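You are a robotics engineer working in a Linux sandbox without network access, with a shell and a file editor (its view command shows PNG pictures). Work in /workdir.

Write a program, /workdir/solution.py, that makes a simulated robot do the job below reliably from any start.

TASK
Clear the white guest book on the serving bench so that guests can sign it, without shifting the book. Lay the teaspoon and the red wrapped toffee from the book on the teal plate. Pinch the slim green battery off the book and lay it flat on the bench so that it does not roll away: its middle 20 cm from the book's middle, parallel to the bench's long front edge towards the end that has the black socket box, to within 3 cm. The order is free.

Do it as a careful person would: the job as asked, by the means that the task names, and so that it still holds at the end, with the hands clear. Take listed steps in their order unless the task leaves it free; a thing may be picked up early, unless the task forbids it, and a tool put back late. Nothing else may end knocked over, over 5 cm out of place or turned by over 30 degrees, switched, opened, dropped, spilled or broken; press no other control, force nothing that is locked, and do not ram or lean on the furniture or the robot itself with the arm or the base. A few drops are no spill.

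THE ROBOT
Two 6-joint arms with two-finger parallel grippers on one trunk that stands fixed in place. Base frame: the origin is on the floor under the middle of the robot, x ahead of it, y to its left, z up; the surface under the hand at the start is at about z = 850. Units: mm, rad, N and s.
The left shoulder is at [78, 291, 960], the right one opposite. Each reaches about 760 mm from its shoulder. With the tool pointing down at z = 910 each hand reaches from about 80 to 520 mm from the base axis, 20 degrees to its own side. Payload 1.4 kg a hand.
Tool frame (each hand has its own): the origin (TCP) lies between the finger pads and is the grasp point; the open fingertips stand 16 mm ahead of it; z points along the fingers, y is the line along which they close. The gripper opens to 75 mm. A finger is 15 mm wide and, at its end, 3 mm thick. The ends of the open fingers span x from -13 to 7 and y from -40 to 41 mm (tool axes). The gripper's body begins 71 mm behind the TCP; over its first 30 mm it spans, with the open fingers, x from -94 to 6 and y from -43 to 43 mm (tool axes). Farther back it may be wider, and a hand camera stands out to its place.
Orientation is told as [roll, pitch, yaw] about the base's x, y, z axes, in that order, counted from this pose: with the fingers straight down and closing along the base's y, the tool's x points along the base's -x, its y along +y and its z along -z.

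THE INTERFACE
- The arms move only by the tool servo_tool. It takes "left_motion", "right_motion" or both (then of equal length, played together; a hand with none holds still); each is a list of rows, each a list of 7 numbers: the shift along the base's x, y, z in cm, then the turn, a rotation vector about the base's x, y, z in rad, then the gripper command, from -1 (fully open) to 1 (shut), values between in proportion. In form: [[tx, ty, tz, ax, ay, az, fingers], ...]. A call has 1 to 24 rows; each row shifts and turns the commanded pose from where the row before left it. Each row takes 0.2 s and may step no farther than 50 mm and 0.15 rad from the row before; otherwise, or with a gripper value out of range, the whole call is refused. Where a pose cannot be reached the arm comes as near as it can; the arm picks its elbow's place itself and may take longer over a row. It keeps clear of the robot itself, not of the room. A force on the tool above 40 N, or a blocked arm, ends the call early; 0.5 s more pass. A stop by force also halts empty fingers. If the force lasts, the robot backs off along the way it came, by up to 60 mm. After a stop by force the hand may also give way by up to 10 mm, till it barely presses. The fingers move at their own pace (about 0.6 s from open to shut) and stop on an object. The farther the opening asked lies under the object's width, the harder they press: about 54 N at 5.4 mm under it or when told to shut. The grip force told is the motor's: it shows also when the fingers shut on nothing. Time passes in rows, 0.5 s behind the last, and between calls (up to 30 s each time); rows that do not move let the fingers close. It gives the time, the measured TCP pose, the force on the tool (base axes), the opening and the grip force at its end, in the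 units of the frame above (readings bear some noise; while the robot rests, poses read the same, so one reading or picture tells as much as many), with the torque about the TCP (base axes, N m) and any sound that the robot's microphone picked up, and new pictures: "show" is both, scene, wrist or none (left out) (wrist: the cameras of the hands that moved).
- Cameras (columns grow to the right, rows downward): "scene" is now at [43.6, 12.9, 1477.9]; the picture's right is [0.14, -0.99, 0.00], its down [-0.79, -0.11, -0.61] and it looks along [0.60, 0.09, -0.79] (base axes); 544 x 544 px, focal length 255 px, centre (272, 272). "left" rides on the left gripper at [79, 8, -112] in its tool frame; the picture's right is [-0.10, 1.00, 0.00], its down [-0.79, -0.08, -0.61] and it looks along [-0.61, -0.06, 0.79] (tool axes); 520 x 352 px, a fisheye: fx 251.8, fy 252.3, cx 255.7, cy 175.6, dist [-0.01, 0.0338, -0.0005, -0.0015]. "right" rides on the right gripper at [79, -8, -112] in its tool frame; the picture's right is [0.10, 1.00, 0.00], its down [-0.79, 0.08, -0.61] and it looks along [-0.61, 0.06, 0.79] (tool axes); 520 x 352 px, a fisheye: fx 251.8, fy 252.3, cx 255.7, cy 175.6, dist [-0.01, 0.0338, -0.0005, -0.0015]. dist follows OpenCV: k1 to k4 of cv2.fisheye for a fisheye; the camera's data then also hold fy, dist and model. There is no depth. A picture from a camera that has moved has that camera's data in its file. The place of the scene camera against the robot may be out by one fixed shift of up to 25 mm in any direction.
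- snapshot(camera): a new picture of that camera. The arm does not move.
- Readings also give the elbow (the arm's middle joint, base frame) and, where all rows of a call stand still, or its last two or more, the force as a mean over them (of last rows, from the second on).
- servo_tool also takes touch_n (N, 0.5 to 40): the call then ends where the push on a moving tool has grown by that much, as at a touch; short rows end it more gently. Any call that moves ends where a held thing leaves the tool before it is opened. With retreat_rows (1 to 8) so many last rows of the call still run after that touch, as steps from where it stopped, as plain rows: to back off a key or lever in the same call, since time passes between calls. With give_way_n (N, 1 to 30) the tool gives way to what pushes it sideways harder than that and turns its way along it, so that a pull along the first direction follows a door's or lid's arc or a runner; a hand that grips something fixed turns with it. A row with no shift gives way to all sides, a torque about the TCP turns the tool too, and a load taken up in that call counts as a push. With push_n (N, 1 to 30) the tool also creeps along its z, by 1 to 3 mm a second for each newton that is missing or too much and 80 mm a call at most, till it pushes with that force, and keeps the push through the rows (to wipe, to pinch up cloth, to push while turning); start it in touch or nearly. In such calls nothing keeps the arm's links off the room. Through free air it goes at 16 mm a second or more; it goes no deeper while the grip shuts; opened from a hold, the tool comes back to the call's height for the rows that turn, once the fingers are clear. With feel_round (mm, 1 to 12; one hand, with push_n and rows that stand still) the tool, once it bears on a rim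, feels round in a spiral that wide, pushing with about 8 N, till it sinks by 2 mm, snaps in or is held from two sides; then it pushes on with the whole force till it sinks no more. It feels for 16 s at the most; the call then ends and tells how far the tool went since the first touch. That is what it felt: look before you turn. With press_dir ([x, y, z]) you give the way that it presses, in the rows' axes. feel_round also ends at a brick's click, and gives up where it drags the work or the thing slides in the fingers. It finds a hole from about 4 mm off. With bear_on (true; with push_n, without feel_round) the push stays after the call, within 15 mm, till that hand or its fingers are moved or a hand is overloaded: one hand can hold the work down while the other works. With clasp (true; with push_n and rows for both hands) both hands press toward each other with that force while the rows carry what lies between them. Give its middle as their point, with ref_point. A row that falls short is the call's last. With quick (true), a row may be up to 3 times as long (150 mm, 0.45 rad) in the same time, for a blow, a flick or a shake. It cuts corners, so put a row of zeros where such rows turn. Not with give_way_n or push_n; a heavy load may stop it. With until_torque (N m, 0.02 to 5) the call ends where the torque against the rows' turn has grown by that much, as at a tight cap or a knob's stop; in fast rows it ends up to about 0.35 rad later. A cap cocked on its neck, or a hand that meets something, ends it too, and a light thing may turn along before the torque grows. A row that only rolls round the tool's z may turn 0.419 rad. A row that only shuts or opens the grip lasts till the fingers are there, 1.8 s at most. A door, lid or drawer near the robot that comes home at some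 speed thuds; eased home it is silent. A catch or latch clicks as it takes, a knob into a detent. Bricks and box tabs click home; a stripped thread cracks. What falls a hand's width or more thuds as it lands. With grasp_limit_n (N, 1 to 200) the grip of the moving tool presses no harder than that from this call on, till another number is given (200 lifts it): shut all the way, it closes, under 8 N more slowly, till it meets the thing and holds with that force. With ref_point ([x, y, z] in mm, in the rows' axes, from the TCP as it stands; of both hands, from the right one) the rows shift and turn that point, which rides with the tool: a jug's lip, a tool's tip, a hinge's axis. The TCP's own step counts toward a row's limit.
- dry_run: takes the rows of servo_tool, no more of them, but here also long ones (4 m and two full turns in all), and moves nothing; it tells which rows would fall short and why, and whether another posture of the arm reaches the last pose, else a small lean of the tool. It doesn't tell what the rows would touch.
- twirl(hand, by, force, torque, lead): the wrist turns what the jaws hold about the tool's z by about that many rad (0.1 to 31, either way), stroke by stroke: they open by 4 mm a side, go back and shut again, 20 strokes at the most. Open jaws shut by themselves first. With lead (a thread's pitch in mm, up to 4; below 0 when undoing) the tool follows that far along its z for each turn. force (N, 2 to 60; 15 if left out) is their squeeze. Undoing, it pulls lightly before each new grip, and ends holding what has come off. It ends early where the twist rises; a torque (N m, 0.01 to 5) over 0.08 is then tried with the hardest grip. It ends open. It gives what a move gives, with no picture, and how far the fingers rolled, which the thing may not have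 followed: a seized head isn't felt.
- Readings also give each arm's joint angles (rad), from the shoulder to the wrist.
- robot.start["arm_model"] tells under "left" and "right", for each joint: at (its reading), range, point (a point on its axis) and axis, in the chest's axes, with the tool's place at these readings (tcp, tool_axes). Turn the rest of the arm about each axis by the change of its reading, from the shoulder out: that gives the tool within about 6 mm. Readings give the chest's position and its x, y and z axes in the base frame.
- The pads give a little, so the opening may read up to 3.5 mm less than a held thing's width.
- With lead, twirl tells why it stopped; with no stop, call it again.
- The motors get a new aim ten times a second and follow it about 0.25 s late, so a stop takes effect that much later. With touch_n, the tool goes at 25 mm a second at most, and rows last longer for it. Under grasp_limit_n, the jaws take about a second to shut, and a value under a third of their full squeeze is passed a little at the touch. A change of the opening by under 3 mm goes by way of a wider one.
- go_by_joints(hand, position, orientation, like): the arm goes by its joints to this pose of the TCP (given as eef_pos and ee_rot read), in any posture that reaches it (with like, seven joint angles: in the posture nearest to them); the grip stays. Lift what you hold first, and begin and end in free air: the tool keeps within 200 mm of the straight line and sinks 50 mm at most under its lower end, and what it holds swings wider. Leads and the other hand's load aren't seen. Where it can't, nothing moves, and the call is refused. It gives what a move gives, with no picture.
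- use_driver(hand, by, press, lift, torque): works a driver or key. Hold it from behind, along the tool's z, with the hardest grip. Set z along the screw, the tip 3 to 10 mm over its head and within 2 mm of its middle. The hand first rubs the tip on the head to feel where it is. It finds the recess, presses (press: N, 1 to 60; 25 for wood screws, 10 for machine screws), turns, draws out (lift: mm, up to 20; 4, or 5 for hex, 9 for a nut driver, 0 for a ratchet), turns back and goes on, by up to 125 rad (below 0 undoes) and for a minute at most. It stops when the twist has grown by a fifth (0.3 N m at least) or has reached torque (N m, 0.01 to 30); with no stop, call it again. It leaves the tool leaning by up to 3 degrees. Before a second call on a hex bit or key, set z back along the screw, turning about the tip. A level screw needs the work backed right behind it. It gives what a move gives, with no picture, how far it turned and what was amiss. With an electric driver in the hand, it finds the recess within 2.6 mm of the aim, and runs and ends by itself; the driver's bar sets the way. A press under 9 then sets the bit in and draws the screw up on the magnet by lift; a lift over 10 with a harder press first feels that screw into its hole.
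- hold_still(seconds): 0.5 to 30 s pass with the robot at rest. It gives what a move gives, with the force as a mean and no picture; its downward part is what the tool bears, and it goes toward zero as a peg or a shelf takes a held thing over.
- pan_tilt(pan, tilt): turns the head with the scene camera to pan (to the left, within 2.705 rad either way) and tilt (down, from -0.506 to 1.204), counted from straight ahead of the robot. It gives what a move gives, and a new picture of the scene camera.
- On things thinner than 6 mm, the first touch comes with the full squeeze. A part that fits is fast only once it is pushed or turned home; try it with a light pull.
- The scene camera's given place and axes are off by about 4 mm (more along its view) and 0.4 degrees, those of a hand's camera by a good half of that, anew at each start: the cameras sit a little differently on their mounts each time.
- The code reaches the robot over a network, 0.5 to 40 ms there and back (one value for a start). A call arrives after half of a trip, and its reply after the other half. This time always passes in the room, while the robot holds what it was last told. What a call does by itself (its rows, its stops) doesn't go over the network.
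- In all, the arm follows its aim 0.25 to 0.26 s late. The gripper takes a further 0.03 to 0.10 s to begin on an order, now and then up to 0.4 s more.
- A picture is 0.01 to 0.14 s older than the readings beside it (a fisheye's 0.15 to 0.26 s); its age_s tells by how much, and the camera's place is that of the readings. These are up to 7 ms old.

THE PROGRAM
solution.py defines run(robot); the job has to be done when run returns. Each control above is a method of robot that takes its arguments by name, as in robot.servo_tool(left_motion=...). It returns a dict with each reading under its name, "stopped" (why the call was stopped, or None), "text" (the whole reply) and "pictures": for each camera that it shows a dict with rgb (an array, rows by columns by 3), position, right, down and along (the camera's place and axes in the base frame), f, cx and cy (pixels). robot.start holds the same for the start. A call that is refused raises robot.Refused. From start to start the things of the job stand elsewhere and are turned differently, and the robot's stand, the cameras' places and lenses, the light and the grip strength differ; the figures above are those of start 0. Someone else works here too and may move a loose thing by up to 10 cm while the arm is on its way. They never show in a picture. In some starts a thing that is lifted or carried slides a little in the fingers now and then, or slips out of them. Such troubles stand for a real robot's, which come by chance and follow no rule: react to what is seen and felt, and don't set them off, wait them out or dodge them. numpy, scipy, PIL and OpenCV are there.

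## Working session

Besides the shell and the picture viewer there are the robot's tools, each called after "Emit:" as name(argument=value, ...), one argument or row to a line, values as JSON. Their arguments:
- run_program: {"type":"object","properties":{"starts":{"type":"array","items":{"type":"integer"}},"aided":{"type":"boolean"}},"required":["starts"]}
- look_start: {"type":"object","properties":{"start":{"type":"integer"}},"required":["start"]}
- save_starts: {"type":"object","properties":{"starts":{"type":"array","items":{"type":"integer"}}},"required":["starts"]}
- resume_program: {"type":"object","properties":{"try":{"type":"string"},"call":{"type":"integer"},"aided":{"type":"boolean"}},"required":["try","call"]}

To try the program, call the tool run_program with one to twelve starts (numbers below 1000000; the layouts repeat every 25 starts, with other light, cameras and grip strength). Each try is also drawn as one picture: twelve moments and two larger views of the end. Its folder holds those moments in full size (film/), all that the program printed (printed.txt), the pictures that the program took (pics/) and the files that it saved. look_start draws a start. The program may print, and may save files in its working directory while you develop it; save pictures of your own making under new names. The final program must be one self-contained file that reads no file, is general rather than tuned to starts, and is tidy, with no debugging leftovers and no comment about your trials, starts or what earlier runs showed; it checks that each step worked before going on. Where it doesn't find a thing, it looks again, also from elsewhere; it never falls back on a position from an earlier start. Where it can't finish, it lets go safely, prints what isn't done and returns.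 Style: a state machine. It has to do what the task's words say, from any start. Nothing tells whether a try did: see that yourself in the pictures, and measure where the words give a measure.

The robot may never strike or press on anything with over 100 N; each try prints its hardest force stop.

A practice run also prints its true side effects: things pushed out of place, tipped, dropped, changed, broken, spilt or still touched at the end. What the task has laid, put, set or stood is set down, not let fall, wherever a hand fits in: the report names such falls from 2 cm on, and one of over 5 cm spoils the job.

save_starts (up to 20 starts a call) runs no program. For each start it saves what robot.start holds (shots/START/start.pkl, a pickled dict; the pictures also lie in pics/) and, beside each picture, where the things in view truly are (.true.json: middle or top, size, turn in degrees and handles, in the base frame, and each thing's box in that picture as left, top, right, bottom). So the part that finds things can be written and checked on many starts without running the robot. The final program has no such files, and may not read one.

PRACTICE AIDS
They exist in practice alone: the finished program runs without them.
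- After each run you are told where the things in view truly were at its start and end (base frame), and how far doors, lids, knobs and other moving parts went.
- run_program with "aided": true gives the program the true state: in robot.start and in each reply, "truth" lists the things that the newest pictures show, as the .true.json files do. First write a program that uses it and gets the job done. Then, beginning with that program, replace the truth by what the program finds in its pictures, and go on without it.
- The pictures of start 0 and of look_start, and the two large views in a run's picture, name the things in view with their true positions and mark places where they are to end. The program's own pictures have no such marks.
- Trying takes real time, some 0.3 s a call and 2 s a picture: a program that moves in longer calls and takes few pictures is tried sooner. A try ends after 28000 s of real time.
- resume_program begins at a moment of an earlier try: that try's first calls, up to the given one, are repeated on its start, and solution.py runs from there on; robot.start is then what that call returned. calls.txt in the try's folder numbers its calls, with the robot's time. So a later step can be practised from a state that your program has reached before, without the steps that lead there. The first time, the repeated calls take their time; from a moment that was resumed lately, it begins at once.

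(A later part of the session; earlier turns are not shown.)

```bash
cd /workdir && ls && cat build.sh && wc -l src/*.py && cat src/a_head.py src/c_arm.py
```

```text
build.sh
edit.py
fing.py
fing2.py
fo.py
jan.py
jan2.py
jan3.py
jan4.py
jan5.py
kin.py
mont.py
ov.py
pics
plot.py
probe_head.py
runs
shots
so.py
solution.py
solution_v23.py
src
src_v17
src_v23
src_v30
start0
summ.py
t_align.py
t_bat.py
t_cap.py
t_carry.py
t_carry2.py
t_dbg.py
t_fit.py
t_follow.py
t_like.py
t_m2.py
t_mount.py
t_moves.py
t_plan.py
t_plan2.py
t_plate.py
t_roll.py
t_rough.py
t_scene.py
t_score.py
t_slips.py
t_spoon.py
tl.py
tr.py
vis0.py
#!/bin/bash
cd /workdir; cat src/a_head.py src/b_see.py src/c_arm.py src/d_plan.py src/e_job.py > solution.py
for f in "$@"; do cat src/$f.py >> solution.py; done
python3 -c "import solution" && wc -l solution.py
  181 src/a_head.py
  475 src/b_see.py
  227 src/c_arm.py
  174 src/d_plan.py
  314 src/e_job.py
   20 src/x_drop.py
   27 src/x_drop2.py
   21 src/x_hold.py
   17 src/x_level.py
   28 src/x_spoon.py
   20 src/x_sysid.py
    1 src/x_t.py
   24 src/x_wobble.py
   70 src/z_debug.py
 1599 total
"""Clear the guest book: teaspoon and toffee onto the plate, battery onto the bench.

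The head camera maps the bench. Each hand camera then finds its own true pose from the
outlines of book and plate, which takes out the sag and play of the arm, and guides the
pinch. Things are carried low and set down by touch. Units: mm, rad, N.
"""
from dataclasses import dataclass, replace
from enum import Enum, auto
from operator import itemgetter

import cv2
import numpy as np
from scipy.ndimage import map_coordinates
from scipy.optimize import least_squares
from scipy.spatial.transform import Rotation

BENCH_Z = 850.0
BOOK_SIZE = np.array([155.0, 205.0])
BOOK_Z = BENCH_Z + 11
PLATE_RADIUS = 99.5
PLATE_FLAT_RADIUS = 63.0
PLATE_FLOOR_Z = BENCH_Z + 6
PLATE_RIM_Z = BENCH_Z + 20
BATTERY_OFFSET = 200.0
SOCKET_SIDE = -1        # the socket box is fixed at the bench's right end, seen from its front

MOST_ROWS = 24
FULL_GAP = 75.0
TOOL_DOWN = np.diag([-1.0, 1.0, -1.0])
UP = np.array([0.0, 0.0, 1.0])
# Sections of a finger from its tip back: tool z, least and greatest tool x, thickness.
FINGER = np.array([[16.7, -8, 7, 2.7], [-13, -26, 6.5, 8.6], [-50, -52, 6.5, 22], [-66, -66, 6.5, 27]])


@dataclass(frozen=True, eq=False)
class Kind:
    """A thing as a row of stations: place along it, half width, middle height, half height."""
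    name: str
    stations: np.ndarray
    feet: tuple                 # the two places along it on which it rests
    pinches: tuple              # places along it to pinch at, the best first
    least_gap: float            # the fingers read less than this when they hold nothing
    least_score: float = 0.17   # a poorer match with a picture isn't the thing
    leeway: float = 2.2         # how far the closing fingers may push it aside
    balance: float = 0.0        # the place along it where it balances
    coloured_from: int = 0      # the first station of the part that has the thing's colour


SPOON = Kind(
    "teaspoon",
    np.array([[-70, 2, 3, 1], [-66, 4.6, 2.5, 1], [-52, 4.7, 1.5, 1], [-19, 3, 7, 1], [12, 1.8, 12.5, 1],
              [22, 2, 12.5, 1], [26, 7, 11.5, 1], [35, 12.5, 11, 1], [46, 14.5, 10.5, 1], [58, 12, 10, 1],
              [66, 7, 10, 1], [70, 1, 10, 1]]),
    feet=(-55, 46), pinches=(10, 16, 4, -2, -10, -19, 44),
    least_gap=1.2, least_score=0.3, leeway=0.4, balance=18)
TOFFEE = Kind(
    "toffee",
    np.array([[-15, 5, 6, 4], [-10, 2.5, 6, 2], [-8, 7.5, 6, 6], [8, 7.5, 6, 6], [10, 2.5, 6, 2], [15, 5, 6, 4]]),
    feet=(-7, 7), pinches=(0, -4, 4), least_gap=4.0)
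BATTERY = Kind(
    "battery",
    np.array([[-25, 7.2, 7.2, 7.2], [-11, 7.2, 7.2, 7.2], [25, 7.2, 7.2, 7.2]]),
    feet=(-20, 20), pinches=(0, -6, 6, -12, 12, -18, 18), least_gap=6.0, coloured_from=1)
KINDS = (BATTERY, SPOON, TOFFEE)
CLEAR_SCORE = 0.5       # a match with a picture that leaves no doubt


def heading(angle):
    return np.array([np.cos(angle), np.sin(angle)])


def turn2(angle):
    return np.array([[np.cos(angle), -np.sin(angle)], [np.sin(angle), np.cos(angle)]])


def wrap(angle, period=2 * np.pi):
    return (angle + period / 2) % period - period / 2


def rotation(vector):
    return cv2.Rodrigues(np.asarray(vector, float))[0]


def rotation_vector(matrix):
    return Rotation.from_matrix(matrix).as_rotvec()


def tool_axes(tilt, yaw):
    """Fingers closing level, leaning forward by tilt in the direction yaw."""
    return rotation(yaw * UP) @ rotation([0, -tilt, 0]) @ TOOL_DOWN


def at_height(xy, z):
    xy = np.asarray(xy, float)
    return np.concatenate([xy, np.broadcast_to(z, xy.shape[:-1])[..., None]], -1)


def ramp(value, low, high):
    return np.clip((value - low) / (high - low), 0, 1)


def distance(a, b):
    return np.linalg.norm(np.subtract(a, b), axis=-1)


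def outside_book(xy, book, book_yaw):
    """How far the points lie outside the book's outline; below 0 inside."""
    return (np.abs((xy - book) @ turn2(book_yaw)) - BOOK_SIZE / 2).max(-1)


@dataclass
class Thing:
    kind: Kind
    xy: np.ndarray
    yaw: float
    z: float                # the height of what it lies on, under its middle
    slope: float = 0.0      # how that rises along it

    def point(self, along):
        return self.xy + np.multiply.outer(along, heading(self.yaw))

    def ground(self, along):
        return self.z + self.slope * np.asarray(along)


class Layout:
    """What is known of the bench top."""

    def __init__(self, book, book_yaw, plate):
        self.book, self.book_yaw, self.plate = book, book_yaw, plate
        self.edge_yaw = None        # the direction square to the front edge, into the bench
        self.edge_offset = None
        self.things = {}

    def behind_edge(self, xy):
        return xy @ heading(self.edge_yaw) - self.edge_offset

    def surface(self, xy):
        """The height of bench, book or plate at the points."""
        radius = distance(xy, self.plate)
        dish = np.interp(radius, [PLATE_FLAT_RADIUS, PLATE_RADIUS], [PLATE_FLOOR_Z, PLATE_RIM_Z])
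        rest = np.where(outside_book(xy, self.book, self.book_yaw) < 0, BOOK_Z, BENCH_Z)
        return np.where(radius < PLATE_RADIUS, dish, rest)

    def laid(self, kind, xy, yaw):
        """A thing as it would rest at this place: with its weight as low as it can be."""
        along, slopes = np.linspace(*kind.stations[[0, -1], 0], 29), np.linspace(-0.4, 0.4, 81)
        _, wide, middle, high = (np.interp(along, kind.stations[:, 0], column) for column in kind.stations.T)
        keel = np.minimum(middle - high, np.abs(along[:, None] - kind.feet).min(1) ** 2 / 60)
        across = np.linspace(-1, 1, 9)[:, None]
        points = xy + np.stack(np.broadcast_arrays(along, across * wide), -1) @ turn2(yaw).T
        least = (self.surface(points) - keel - across ** 2 * (middle - keel)).max(0)
        heights = (least - np.outer(slopes, along)).max(1)
        best = np.argmin(heights + kind.balance * slopes + np.abs(slopes))
        return Thing(kind, xy, yaw, heights[best], slopes[best])

    def top(self, xy, leave_out):
        """The height of whatever stands at the points, but for the thing of one kind."""
        height = self.surface(xy)
        for thing in self.things.values():
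            if thing.kind is not leave_out:
                along, wide, middle, high = thing.kind.stations.T
                local = (xy - thing.xy) @ turn2(thing.yaw)
                s = local[..., 0]
                inside = np.abs(local[..., 1]) < np.interp(s, along, wide, -1, -1)
                tall = thing.ground(s) + np.interp(s, along, middle + high)
                height = np.where(inside, np.maximum(height, tall), height)
        return height

    def battery_goal(self):
        return self.book + BATTERY_OFFSET * heading(self.edge_yaw + SOCKET_SIDE * np.pi / 2)

    def in_place(self, kind):
        thing = self.things.get(kind)
        if thing is None:
            return False
        if kind is BATTERY:
            return distance(thing.xy, self.battery_goal()) < 20
        return distance(thing.point(kind.feet), self.plate).max() < PLATE_FLAT_RADIUS + 8


# ---------------------------------------------------------------- moving

class Interrupted(Exception):
    """A move was cut short, or can't be made."""


class Arm:
    """One arm. Poses are true ones, in the frame of the layout: the read pose plus its error."""

    FRICTION_LAG = np.array([3.0, 12.0, 9.0, 6.5, 5.0, 4.0]) * 1e-3
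    HEAVINESS = np.array([1, 1, 1, 0.3, 0.3, 0.3])
    ELBOW, LEAST_ELBOW_BEND = 2, 0.5

    def __init__(self, robot, side):
        self.robot, self.side = robot, side
        model, chest = robot.start["arm_model"][side], np.array(robot.start["chest position"])
        self.real = np.linalg.norm(model["axis"], axis=1) > 0.5
        self.model_angles, self.limits, axes, points = (
            np.array(model[key], float)[self.real] for key in ("at", "range", "axis", "point"))
        self.joint_axes, self.joint_points = axes / distance(axes, 0)[:, None], points + chest
        self.model_tcp = model["tcp"] + chest
        self.model_tool = Rotation.from_matrix(np.array(model["tool_axes"]).T).as_matrix()
        self.shoulder = self.joint_points[0, :2]
        self.reply = robot.start
        self.error = np.zeros(6)        # true pose less read pose: a shift and a turn about the TCP
        self.error_known = False
        camera, (tcp, tool) = View(robot.start["pictures"][side]), self.read_pose
        self.mount, self.mount_axes = tool.T @ (camera.origin - tcp), tool.T @ camera.axes
        self.fitted_mounts = []
        self.lead = np.zeros(6)         # how far each joint's command is ahead of the joint
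        self.opening = FULL_GAP
        self.parked = False

    def forward(self, angles):
        """The TCP, the tool's axes and the Jacobian at these joint angles."""
        turn, shift, axes, points = np.eye(3), np.zeros(3), [], []
        for axis, point, change in zip(self.joint_axes, self.joint_points, angles - self.model_angles):
            axes.append(turn @ axis)
            points.append(turn @ point + shift)
            turn = turn @ rotation(axis * change)
            shift = points[-1] - turn @ point
        tcp = turn @ self.model_tcp + shift
        return tcp, turn @ self.model_tool, np.c_[np.cross(axes, tcp - points), axes].T

    def inverse(self, tcp, tool, angles):
        """The joint angles for a read pose, starting from the given ones, or None."""
        weights = np.repeat([1.0, 200.0], 3)
        lowest, highest = self.limits.T.copy()
        lowest[self.ELBOW] = 0.28
        for _ in range(20):
            at, axes, jacobian = self.forward(angles)
            miss = weights * np.r_[tcp - at, rotation_vector(tool @ axes.T)]
            if np.abs(miss).max() < 0.02:
                return angles
            jacobian = weights[:, None] * jacobian
            step = np.linalg.solve(jacobian.T @ jacobian + 20 * np.eye(6), jacobian.T @ miss)
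            angles = np.clip(angles + step / max(1, np.abs(step).max() / 0.5), lowest, highest)
        return None

    def as_read(self, tcp, tool):
        return tcp - self.error[:3], rotation(-self.error[3:]) @ tool

    def reaches(self, tcp, tool):
        """Whether the pose can be taken with some room left in every joint."""
        angles = self.inverse(*self.as_read(tcp, tool), self.model_angles)
        return (angles is not None and angles[self.ELBOW] > self.LEAST_ELBOW_BEND
                and np.abs(angles[:, None] - self.limits).min() > 0.06)

    def inward(self, point, by):
        """The place that much nearer to the shoulder than the point, seen from above."""
        return point[:2] + by * (self.shoulder - point[:2]) / distance(self.shoulder, point[:2])

    def reading(self, name):
        return self.reply[f"{self.side}_{name}"]

    @property
    def gap(self):
        return self.reading("finger_gap")

    @property
    def read_pose(self):
        turn = Rotation.from_euler("xyz", self.reading("ee_rot")).as_matrix()
        return np.array(self.reading("eef_pos"), float), turn @ TOOL_DOWN

    @property
    def tcp(self):
        return self.read_pose[0] + self.error[:3]

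    @property
    def tool(self):
        return rotation(self.error[3:]) @ self.read_pose[1]

    @property
    def angles(self):
        read = np.array(self.reading("joint angles"))[self.real]
        exact = self.inverse(*self.read_pose, read)
        return read if exact is None else exact

    def play(self, steps, **options):
        """Sends steps of the commanded pose (mm, rad), cut to the sizes that a call takes."""
        rows = []
        for step in np.array(steps, float):
            parts = int(max(distance(step[:3], 0) / 45, distance(step[3:], 0) / 0.14)) + 1
            row = [*(step[:3] / parts / 10), *(step[3:] / parts), 1 - 2 * self.opening / FULL_GAP]
            rows += [[float(value) for value in row]] * parts
        for first in range(0, len(rows), MOST_ROWS):
            self.reply = self.robot.servo_tool(**{f"{self.side}_motion": rows[first:first + MOST_ROWS]}, **options)
            self.parked = False
            if self.reply["stopped"]:
                self.lead = np.zeros(6)
                raise Interrupted(self.reply["stopped"])

    def follow(self, path):
        """Leads the joints along a path, each ahead of its aim by the lag that friction gives."""
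        poses = [self.forward(path[0] + self.lead)]
        for before, angles in zip(path, path[1:]):
            self.lead = np.clip(self.lead + 6 * (angles - before), -self.FRICTION_LAG, self.FRICTION_LAG)
            poses.append(self.forward(angles + self.lead))
        self.play([np.r_[b[0] - a[0], rotation_vector(b[1] @ a[1].T)] for a, b in zip(poses, poses[1:])])
        self.lead = self.lead + 0.6 * (path[-1] - self.angles)

    def move(self, tcp, tool, pace=20.0):
        """Goes straight to a pose at a mean pace in mm a row, or slower where the joints have far to go.

        The soft arm sways when a joint starts or stops briskly, so the joints ease in and out.
        """
        start, start_tool = self.read_pose
        goal, goal_tool = self.as_read(tcp, tool)
        turn = rotation_vector(goal_tool @ start_tool.T)
        line = [self.angles]
        for part in np.linspace(0, 1, MOST_ROWS + 1)[1:]:
            angles = self.inverse(start + part * (goal - start), rotation(part * turn) @ start_tool, line[-1])
            if angles is not None:
                line.append(angles)
        if angles is None:
            raise Interrupted("the pose is out of reach")
        travel = np.r_[0, np.cumsum(distance(np.diff(line, axis=0) * self.HEAVINESS, 0) + 1e-9)]
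        count = max(distance(goal, start) / pace, distance(turn, 0) / 0.07, 21 * np.sqrt(travel[-1]))
        eased = travel[-1] * np.sin(np.linspace(0, np.pi / 2, min(int(count) + 1, MOST_ROWS) + 1)) ** 2
        self.follow(np.array([np.interp(eased, travel, joint) for joint in np.transpose(line)]).T)

    def shift(self, step, rows=1):
        """Shifts the commanded pose without turning it, which the joints follow most evenly."""
        before = self.angles
        self.play([[*(step / rows), 0, 0, 0]] * rows)
        commanded = np.linalg.solve(self.forward(before)[2], [*step, 0, 0, 0])
        self.lead = np.clip(self.lead + commanded - (self.angles - before),
                            -2 * self.FRICTION_LAG, 2 * self.FRICTION_LAG)

    def near(self, tcp, sideways):
        """Whether the hand is at a point; a little low will do, as small rises come late."""
        return distance(self.tcp[:2], tcp[:2]) < sideways and -4 < self.tcp[2] - tcp[2] < 1.8

    def creep(self, tcp):
        """Closes in on a point in small shifts, sinking only while above it. False if it is blocked."""
        behind = np.zeros(3)
        for _ in range(16):
            if self.near(tcp, 2.5):
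                break
            if distance(behind, 0) > 14:
                self.shift(-behind)
                return False
            miss, before = tcp - self.tcp, self.tcp
            step = 0.65 * miss
            step[2] = np.clip(step[2], -6 if distance(miss[:2], 0) < 3 else -2, max(miss[2] - 3, 0))
            self.shift(step)
            moved = self.tcp - before
            behind = (behind + step - moved) * (distance(moved, 0) < 4)
        return True

    def rise_to(self, z, pace=8.0):
        """Goes straight up, as far towards z as the arm reaches."""
        tcp, tool = self.tcp, self.tool
        for height in np.arange(z, tcp[2] + 3, -8.0):
            goal = at_height(tcp[:2], height)
            if self.inverse(*self.as_read(goal, tool), self.angles) is not None:
                self.move(goal, tool, pace)
                return

    def touch_down(self, tcp):
        """Sinks towards a point till the hand stops following, then takes the pressure off."""
        sunk, heights = [0.0], [self.tcp[2]]
        while heights[-1] > tcp[2] - 25 and len(heights) < 60:
            miss = tcp - self.tcp
            steer = np.clip(0.5 * miss[:2], -1.5, 1.5) * (miss[2] < -6)
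            step = 3.5 if miss[2] < -9 else 2.0
            self.shift(at_height(steer, -step))
            sunk.append(sunk[-1] + step)
            heights.append(self.tcp[2])
            behind = np.add(sunk, heights)
            pressed = behind[-1] - behind[-8:].min()
            stalled = len(heights) > 2 and heights[-3] - heights[-1] < 1
            if stalled and (heights[-1] < tcp[2] + 2.5 or pressed > 12):
                self.shift(min(pressed, behind[-1] - behind[-3] + 6) * UP)
                return True
        return False

    def set_fingers(self, opening, rows=2, **options):
        self.opening = float(np.clip(opening, 0, FULL_GAP))
        self.play(np.zeros((rows, 6)), **options)

    def park(self):
        """Lifts the hand off the bench and draws it aside, out of the head camera's view."""
        if self.parked:
            return
        self.rise_to(BOOK_Z + 75)
        if self.tcp[2] < BOOK_Z + 120:
            self.move(at_height(self.inward(self.tcp, 70), BOOK_Z + 110), self.tool)
        self.opening, outward = FULL_GAP, np.sign(self.shoulder[1])
        self.move(np.array([290, 450 * outward, 1010.0]), tool_axes(0.2, 0.3 * outward), 26)
        self.parked, self.error_known = True, False

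    def view(self):
        """A picture from the hand at rest, with the camera's mount checked against the fingertips."""
        for _ in range(4):
            before = self.tcp
            self.play(np.zeros((1, 6)), show="wrist")
            if distance(self.tcp, before) < 1.2:
                break
        seen = (self.reply["pictures"][self.side], *self.read_pose, self.gap)
        fitted = HandView(*seen, self.mount, self.mount_axes).fitted_mount() if self.gap > 24 else None
        if fitted is not None:
            self.fitted_mounts.append(fitted)
        mount = np.median(self.fitted_mounts, axis=0) if self.fitted_mounts else self.mount
        return HandView(*seen, mount, self.mount_axes)
```

```bash
cd /workdir && cat src/d_plan.py
```

```text
# ---------------------------------------------------------------- planning

PAD = np.array([0.0, 0.0, 9.5])     # the middle of what the pads cover of a low thing, in the tool
CAMERA = np.array([79.0, 0.0, -112.0])
TIP = np.array([FINGER[0, 2], 0, FINGER[0, 0]])     # the lowest corner of a leaning finger
READY_HEIGHT = 22.0
TILTS = np.radians([25, 29, 33, 37, 41, 44, 47, 50])
cheapest = itemgetter(0)


@dataclass
class Grip:
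    """A way to pinch a thing: where along it, the hand's yaw against it, opening and tilt."""
    along: float
    aside: float
    yaw: float
    opening: float
    clearance: float        # how high the fingertips stay over what the thing lies on
    tilt: float = 0.0

    def tips(self, thing):
        """The point under the pads' middle, at the height of the fingertips."""
        point = thing.point(self.along) + self.aside * heading(thing.yaw + np.pi / 2)
        return at_height(point, thing.ground(self.along) + self.clearance)

    def pose(self, thing):
        tool = tool_axes(self.tilt, thing.yaw + self.yaw)
        return self.tips(thing) - at_height((tool @ PAD)[:2], (tool @ TIP)[2]), tool


@dataclass
class Transfer:
    arm: Arm
    grip: Grip
    goal: Thing
    goal_tilt: float
    cost: float


def crowding(layout, thing, grip):
    """The cost of how near the fingers come to anything else; grazing it is the last resort."""
    tips = grip.tips(thing)
    for margin, cost in ((-3, np.inf), (-1.5, 130), (0, 90), (2, 50), (4, 20), (8, 5)):
        ahead = np.linspace(-25 - margin, 10 + margin, 19)
        aside = np.linspace(-1, 1, 41) * (grip.opening / 2 + 4 + margin)
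        swept = tips[:2] + np.stack(np.meshgrid(ahead, aside), -1) @ turn2(thing.yaw + grip.yaw).T
        underside = np.maximum(1.2 * (-5 - margin - ahead), 0.45 * np.maximum(ahead - margin, 0))
        if np.any(layout.top(swept, thing.kind) > tips[2] + underside + max(0.4 * margin, -margin)):
            return cost
    return 0


def grips(layout, thing):
    """The least crowded grip for each yaw of the hand, with its cost, the best first."""
    kind, options = thing.kind, []
    along, wide, middle, high = kind.stations.T

    def clearances(place):
        height = np.interp(place, along, middle)
        usual = min(0.55 * height, 5.5)
        return [(2 * (more - usual), more) for more in (usual, height - 3.5, height - 1.4) if more >= usual]

    for yaw in (0, np.pi):
        for slant in (0,) if kind is SPOON else (0, -0.25, 0.25):
            options.append([((place - kind.pinches[0]) ** 2 / 30 + (22 - spare) / 4 + 30 * abs(slant) + extra,
                             Grip(place, 0, yaw + slant, 2 * np.interp(place, along, wide) + spare, clearance))
                            for place in kind.pinches
                            for spare in (22, 15, 9, 6) for extra, clearance in clearances(place)])
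        if kind is not SPOON:
            options.append([(15 + abs(aside) + extra,
                             Grip(0, aside, yaw + np.pi / 2, 2 * along[-1] + 16, clearance))
                            for aside in (0, -3, 3, -6, 6) for extra, clearance in clearances(0)])
    bests = []
    for choices in options:
        best = (200, None)
        for cost, grip in sorted(choices, key=cheapest):
            if cost < best[0]:
                best = min(best, (cost + crowding(layout, thing, grip), grip), key=cheapest)
        bests.append(best)
    return sorted((best for best in bests if best[1]), key=cheapest)


def hover(tcp):
    """The point over a grip from which the hand first looks."""
    return at_height(tcp[:2], max(tcp[2] + 36, BOOK_Z + 56))


def workable(layout, arm, thing, grip):
    """Whether the arm reaches the grip and the way down to it, with its camera clear."""
    tcp, tool = grip.pose(thing)
    camera = tcp + tool @ CAMERA
    under_camera = layout.top(camera[:2] + 22 * CIRCLE[::6], thing.kind).max()
    return camera[2] - 24 > under_camera and arm.reaches(hover(tcp), tool) and arm.reaches(tcp, tool)


def elbow_room(layout, thing):
    """The least distance from a thing's middle line to that of any other."""
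    def line(some):
        return some.point(np.linspace(*some.kind.stations[[0, -1], 0], 15))
    return min([distance(line(thing)[:, None], line(other)).min()
                for other in layout.things.values() if other.kind is not thing.kind], default=np.inf)


def final_places(layout, kind, yaw):
    """Where the thing may end, lying at this yaw, with a cost each."""
    if kind is BATTERY:
        spots = layout.battery_goal() + np.vstack([[0, 0], 12 * CIRCLE[::12]])
        places = [Thing(kind, spot, yaw, BENCH_Z) for spot in spots]
        return [(distance(place.xy, spots[0]) / 4, place) for place in places
                if elbow_room(layout, place) > 22 and layout.surface(place.xy) == BENCH_Z]
    aside = heading(yaw + np.pi / 2)
    if kind is SPOON:
        middle = layout.plate + 6 * heading(yaw)
        spots = [(abs(shift) / 5, middle + shift * aside) for shift in (0, -15, 15, -30, 30)]
    else:
        spots = [(0, layout.plate + 46 * way) for way in CIRCLE[::6]] + [(2, layout.plate)]
    places = [(cost, Thing(kind, spot, yaw, PLATE_FLOOR_Z)) for cost, spot in spots]
    return [(cost + max(0, 44 - elbow_room(layout, place)) / 2, place) for cost, place in places
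            if elbow_room(layout, place) > 26]


def relay_places(layout, thing, yaw):
    """Level, free places before the robot where the other hand can take the thing over."""
    places = []
    for spot in np.mgrid[380:620:20, -120:140:20].reshape(2, -1).T.astype(float):
        place = Thing(thing.kind, spot, yaw, float(layout.surface(spot)))
        ends = place.point(thing.kind.stations[[0, -1], 0] * 0.8)
        around = np.vstack([ends, spot + 30 * CIRCLE[::6]])
        if (np.all(layout.surface(around) == place.z) and layout.behind_edge(around).min() > 30
                and elbow_room(layout, place) > 35 and distance(spot, thing.xy) > 40):
            places.append((40 + (spot[0] + abs(spot[1])) / 20, place))
    return places


def plan_goal(layout, arm, thing, grip, relay):
    """The best place and tilt to set the thing down at with this grip, with its cost, or None."""
    tilt = min(grip.tilt, max(TILTS[3], grip.tilt - 0.2)) if thing.kind is TOFFEE else grip.tilt
    target = layout.battery_goal() if thing.kind is BATTERY else layout.plate
    outward = np.arctan2(*(target - arm.shoulder)[::-1])
    square = layout.edge_yaw if thing.kind is BATTERY else outward
    options = []
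    for extra, yaw in ((0, thing.yaw), (3, square - grip.yaw)):
        places = relay_places(layout, thing, yaw) if relay else final_places(layout, thing.kind, yaw)
        twist = abs(wrap(yaw + grip.yaw - square))
        options += [(cost + extra + 6 * twist ** 2 + distance(place.xy, thing.xy) / 100, place)
                    for cost, place in places]
    for cost, place in sorted(options, key=cheapest)[:6]:
        if workable(layout, arm, place, replace(grip, tilt=tilt)):
            return place, tilt, cost
    return None


def plan_transfer(layout, arms, thing):
    """Chooses arm, grip and goal for a thing: straight to its place if possible. Or None."""
    options = grips(layout, thing)
    for relay in (False, True):
        best = None
        for arm in arms:
            outward = np.arctan2(*(thing.xy - arm.shoulder)[::-1])
            for cost, grip in options:
                twist = abs(wrap(thing.yaw + grip.yaw - outward))
                for tilt in TILTS if twist < 2.0 else ():
                    so_far = cost + 3 * twist + 25 * (tilt - TILTS[0])
                    if best and so_far > best.cost:
                        break
                    tilted = replace(grip, tilt=tilt)
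                    goal = workable(layout, arm, thing, tilted) and plan_goal(layout, arm, thing, tilted, relay)
                    if goal and (not best or so_far + goal[2] < best.cost):
                        best = Transfer(arm, tilted, goal[0], goal[1], so_far + goal[2])
        if best:
            return best
    return None
```

```bash
cd /workdir && cat src/e_job.py
```

```text
# ---------------------------------------------------------------- the job

class State(Enum):
    SURVEY = auto()
    SEARCH = auto()
    CHOOSE = auto()
    APPROACH = auto()
    STRADDLE = auto()
    BACK_OFF = auto()
    PINCH = auto()
    CARRY = auto()
    SET_DOWN = auto()
    RELEASE = auto()
    LEVEL = auto()
    RECOVER = auto()
    FINISH = auto()
    END = auto()


class Job:
    HEAD_POSES = ((0.1, 0.95), (-0.2, 0.85), (0.35, 1.05), (0.0, 0.7))
    MOST_ATTEMPTS = 8
    GRIP_FORCE = 25.0
    CARRY_CLEARANCE = 20.0

    def __init__(self, robot):
        self.robot = robot
        self.arms = [Arm(robot, side) for side in ("left", "right")]
        self.layout = None
        self.attempts = dict.fromkeys(KINDS, 0)
        self.kind = self.transfer = None
        self.held_at = None         # the point under the held thing's middle, in the tool
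        self.laid = set()           # the kinds that were last set down, not dropped
        self.phantoms = []          # things that the head showed where a hand then found none
        self.troubles = 0

    def run(self):
        state = State.SURVEY
        while state is not State.END:
            try:
                state = getattr(self, state.name.lower())()
            except (Interrupted, self.robot.Refused) as trouble:
                print(f"{state.name.lower()}: {trouble}")
                self.troubles += 1
                state = State.END if state is State.FINISH else State.RECOVER
        left = [kind.name for kind in KINDS if not (self.layout and self.layout.in_place(kind))]
        print("Not done: " + ", ".join(left) if left else "Done: the book is clear and all things are in place.")

    @property
    def arm(self):
        return self.transfer.arm

    @property
    def thing(self):
        return self.layout.things[self.kind]

    def holding(self):
        return self.held_at is not None and self.arm.gap > self.kind.least_gap

    def done(self, kind):
        return kind in self.laid and self.layout.in_place(kind)

    def look(self, arm):
        """Takes a hand picture and corrects the hand's error and the plate's place from it."""
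        view = arm.view()
        fit = locate_hand(view, self.layout, arm.error, arm.error_known)
        if fit.sound() and distance(fit.state[:3], 0) < 45:
            arm.error, arm.error_known = fit.state[:6], True
            if fit.on_plate >= 22:
                self.layout.plate = fit.state[9:]
        view.correct(arm.error)
        return view

    def track(self, view, spot, kinds):
        """Updates the things near a spot from a hand's view. Returns the kinds that it shows."""
        layout, shown = self.layout, []
        for kind, known in list(layout.things.items()):
            if kind in kinds and distance(known.xy, spot) < 130:
                thing = follow_thing(view, layout, known)
                if thing:
                    layout.things[kind] = thing
                    shown.append(kind)
        return shown

    def sight(self, must_show=True):
        """Looks at the thing to be pinched and its neighbours. Returns how far it has shifted."""
        before, view = self.thing, self.look(self.arm)
        if not self.arm.error_known:
            raise Interrupted("the book isn't where it was")
        if self.kind not in self.track(view, before.xy, KINDS) and must_show:
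            self.phantoms.append(before)
            raise Interrupted(f"the {self.kind.name} isn't where it was")
        return distance(self.thing.xy, before.xy)

    def missing(self):
        return [kind for kind in KINDS if kind not in self.layout.things]

    def survey(self):
        """With both hands out of the way, maps the bench; turns the head for what is missing."""
        for arm in self.arms:
            arm.park()
        self.layout = None
        for pan, tilt in self.HEAD_POSES:
            layout = map_bench(self.robot.pan_tilt(pan=pan, tilt=tilt)["pictures"]["scene"])
            if layout is None:
                continue
            self.layout, seen = self.layout or layout, layout.things
            layout.things = {}
            for kind in set(seen) & set(self.missing()):
                thing = replace(seen[kind], xy=seen[kind].xy + self.layout.book - layout.book)
                if not any(ghost.kind is kind and distance(ghost.xy, thing.xy) < 10 for ghost in self.phantoms):
                    self.layout.things[kind] = thing
            if not self.missing():
                return State.CHOOSE
        return State.SEARCH if self.layout else State.FINISH

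    def search(self):
        """Looks from close by, with the hand cameras, for things that the head doesn't show."""
        layout = self.layout
        for spot in (layout.book, layout.plate, layout.battery_goal()):
            arm = min(self.arms, key=lambda arm: distance(arm.shoulder, spot))
            outward = np.arctan2(*(spot - arm.shoulder)[::-1])
            arm.move(at_height(spot - 40 * heading(outward), BOOK_Z + 100), tool_axes(TILTS[2], outward))
            view = self.look(arm)
            for kind in self.missing():
                thing, score = find_thing(view, layout, kind, spot, 200)
                if score > kind.least_score + 0.1:
                    layout.things[kind] = thing
            arm.park()
            if not self.missing():
                break
        return State.CHOOSE

    def choose(self):
        """Takes the first thing that is out of place and can be got at."""
        transfers = []
        for kind in KINDS:
            if kind in self.layout.things and not self.done(kind) and self.attempts[kind] < self.MOST_ATTEMPTS:
                transfer = plan_transfer(self.layout, self.arms, self.layout.things[kind])
                if transfer:
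                    transfers.append(transfer)
                    if transfer.cost < 25:
                        break
        if not transfers:
            return State.FINISH
        self.transfer = min(transfers, key=lambda transfer: transfer.cost)
        self.kind = self.transfer.goal.kind
        self.attempts[self.kind] += 1
        return State.APPROACH

    def replan(self):
        """Plans anew for the thing as it is seen now, unless the other arm would do better."""
        transfer = plan_transfer(self.layout, [self.arm], self.thing)
        if transfer is None or transfer.cost > self.transfer.cost + 30:
            transfer = plan_transfer(self.layout, self.arms, self.thing)
        if transfer is None or transfer.arm is not self.arm:
            raise Interrupted(f"the {self.kind.name} needs another plan")
        self.transfer = transfer

    def approach(self):
        """Hovers over the thing and looks, until the thing is where the hand expects it."""
        arm = self.arm
        for _ in range(4):
            tcp, tool = self.transfer.grip.pose(self.thing)
            tcp = hover(tcp)
            if arm.parked:
                arm.move(at_height(arm.inward(tcp, 60), tcp[2] + 35), tool, 26)
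            arm.opening = self.transfer.grip.opening
            arm.move(tcp, tool, 14)
            self.sight()
            self.replan()
            tcp, tool = self.transfer.grip.pose(self.thing)
            if distance(tcp[:2], arm.tcp[:2]) < 35 and distance(rotation_vector(tool @ arm.tool.T), 0) < 0.3:
                return State.STRADDLE
        raise Interrupted(f"the {self.kind.name} doesn't keep still")

    def straddle(self):
        """Lowers the open fingers round the thing, just clear of what it lies on."""
        arm, grip = self.arm, self.transfer.grip
        arm.opening = grip.opening
        tcp, tool = grip.pose(self.thing)
        arm.move(tcp + READY_HEIGHT * UP, tool, 7)
        if self.sight() > 8:
            return State.BACK_OFF
        for _ in range(3):
            tcp = grip.pose(self.thing)[0]
            if not arm.creep(tcp):
                if arm.tcp[2] > tcp[2] + 6:
                    break
                grip.clearance += arm.tcp[2] - tcp[2]
            if self.sight(must_show=False) > 8:
                return State.BACK_OFF
            if arm.near(grip.pose(self.thing)[0], 4):
                return State.PINCH
        raise Interrupted(f"the fingers don't get round the {self.kind.name}")

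    def back_off(self):
        """Rises clear of a thing that has shifted, to come at it again."""
        self.arm.rise_to(hover(self.arm.tcp)[2])
        if self.attempts[self.kind] >= self.MOST_ATTEMPTS:
            raise Interrupted(f"the {self.kind.name} doesn't keep still")
        self.attempts[self.kind] += 1
        self.replan()
        return State.APPROACH

    def pinch(self):
        """Centres the fingers, so that closing doesn't push the thing, and shuts them."""
        arm, grip = self.arm, self.transfer.grip
        for _ in range(12):
            thing, line = self.thing, arm.tool[:, 1]
            off_centre = (at_height(thing.point(grip.along), thing.ground(grip.along) + 7) - arm.tcp) @ line
            too_high = arm.tcp[2] - grip.pose(thing)[0][2]
            if abs(off_centre) < self.kind.leeway and too_high < 2.2:
                break
            arm.shift(np.clip(off_centre, -1, 1) * line - np.clip(too_high - 1, 0, 1.5) * UP)
            self.sight(must_show=False)
        before = arm.tcp
        self.held_at = arm.tool.T @ (at_height(thing.xy, thing.ground(self.kind.feet).min()) - before)
        self.laid.discard(self.kind)
        arm.set_fingers(0, 6, grasp_limit_n=self.GRIP_FORCE)
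        self.held_at -= arm.tool.T @ (arm.tcp - before) / 2
        if not self.holding():
            raise Interrupted(f"the fingers missed the {self.kind.name}")
        return State.CARRY

    def goal_pose(self, lift):
        goal = self.transfer.goal
        tool = tool_axes(self.transfer.goal_tilt, goal.yaw + self.transfer.grip.yaw)
        return at_height(goal.xy, goal.z + lift) - tool @ self.held_at, tool

    def carry(self):
        """Carries the thing just clear of what is on the way, and checks that the goal holds."""
        arm, layout, transfer = self.arm, self.layout, self.transfer
        for _ in range(3):
            goal, start = transfer.goal, arm.tcp + arm.tool @ self.held_at
            way = np.linspace(start[:2], goal.xy, 30)[:, None, None]
            reach = self.kind.stations[-1, 0] + 15
            swept = way + np.multiply.outer(np.linspace(0, reach, 8), CIRCLE[::4])
            clear_z = layout.top(swept, self.kind).max() + self.CARRY_CLEARANCE
            height = arm.tcp[2] + clear_z - start[2]
            arm.rise_to(height, 5)
            if arm.tcp[2] < height - 4:     # a stretched arm falls short
                arm.move(at_height(arm.inward(arm.tcp, 15), height), arm.tool, 5)
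            arm.move(*self.goal_pose(clear_z - goal.z), 13)
            if not self.holding():
                raise Interrupted(f"the {self.kind.name} has slipped out")
            plate = layout.plate
            self.track(self.look(arm), goal.xy, set(KINDS) - {self.kind})
            if goal.z == PLATE_FLOOR_Z:
                goal.xy = goal.xy + layout.plate - plate
            if elbow_room(layout, goal) < 21 or layout.surface(goal.xy) != goal.z:
                plan = plan_goal(layout, arm, goal, transfer.grip, False) \
                    or plan_goal(layout, arm, goal, transfer.grip, True)
                if plan is None:
                    break
                transfer.goal, transfer.goal_tilt, _ = plan
            if distance(self.goal_pose(0)[0][:2], arm.tcp[:2]) < 20:
                return State.SET_DOWN
        raise Interrupted(f"the place for the {self.kind.name} isn't free")

    def set_down(self):
        self.arm.move(*self.goal_pose(17), 6)
        if not self.arm.touch_down(self.goal_pose(0)[0]):
            raise Interrupted(f"nothing bears the {self.kind.name}")
        self.layout.things[self.kind] = self.transfer.goal
        return State.RELEASE

    def release(self):
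        """Opens a little while easing off, lets the thing come to rest between the fingers, and rises."""
        arm = self.arm
        self.held_at = None
        self.laid.add(self.kind)
        width = arm.gap
        for spare, rows in ((5, 6), (14, 3)):
            arm.opening = min(width + spare, FULL_GAP)
            arm.shift(3 * UP, rows)
        arm.rise_to(arm.tcp[2] + 25, 4)
        plate_done = self.kind is not BATTERY and self.done(SPOON) and self.done(TOFFEE)
        return State.LEVEL if plate_done else State.SURVEY

    def level(self):
        """Presses the spoon's handle lightly, since a spoon can come to rest rolled on its bowl."""
        arm, tool = self.arm, self.arm.tool
        if SPOON in self.track(self.look(arm), self.layout.plate, [SPOON]):
            spoon, foot = self.layout.things[SPOON], SPOON.feet[0]
            tcp = at_height(spoon.point(foot), spoon.ground(foot) + 1.5) - tool @ TIP
            arm.opening = 3
            arm.move(tcp + 25 * UP, tool, 8)
            self.look(arm)
            arm.touch_down(tcp)
            arm.rise_to(arm.tcp[2] + 25, 4)
        return State.SURVEY

    def recover(self):
        """Lets go safely of whatever is held, and starts again from a fresh look."""
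        if self.troubles > 14:
            return State.FINISH
        if self.transfer and self.arm.opening == 0:
            if self.holding():
                under = self.arm.tcp + self.arm.tool @ self.held_at
                self.arm.touch_down(self.arm.tcp + (self.layout.surface(under[:2]) - under[2]) * UP)
                return State.RELEASE
            self.held_at = None
            self.arm.set_fingers(self.transfer.grip.opening, 3)
        return State.SURVEY

    def finish(self):
        for arm in self.arms:
            arm.park()
        return State.END


def run(robot):
    Job(robot).run()
```

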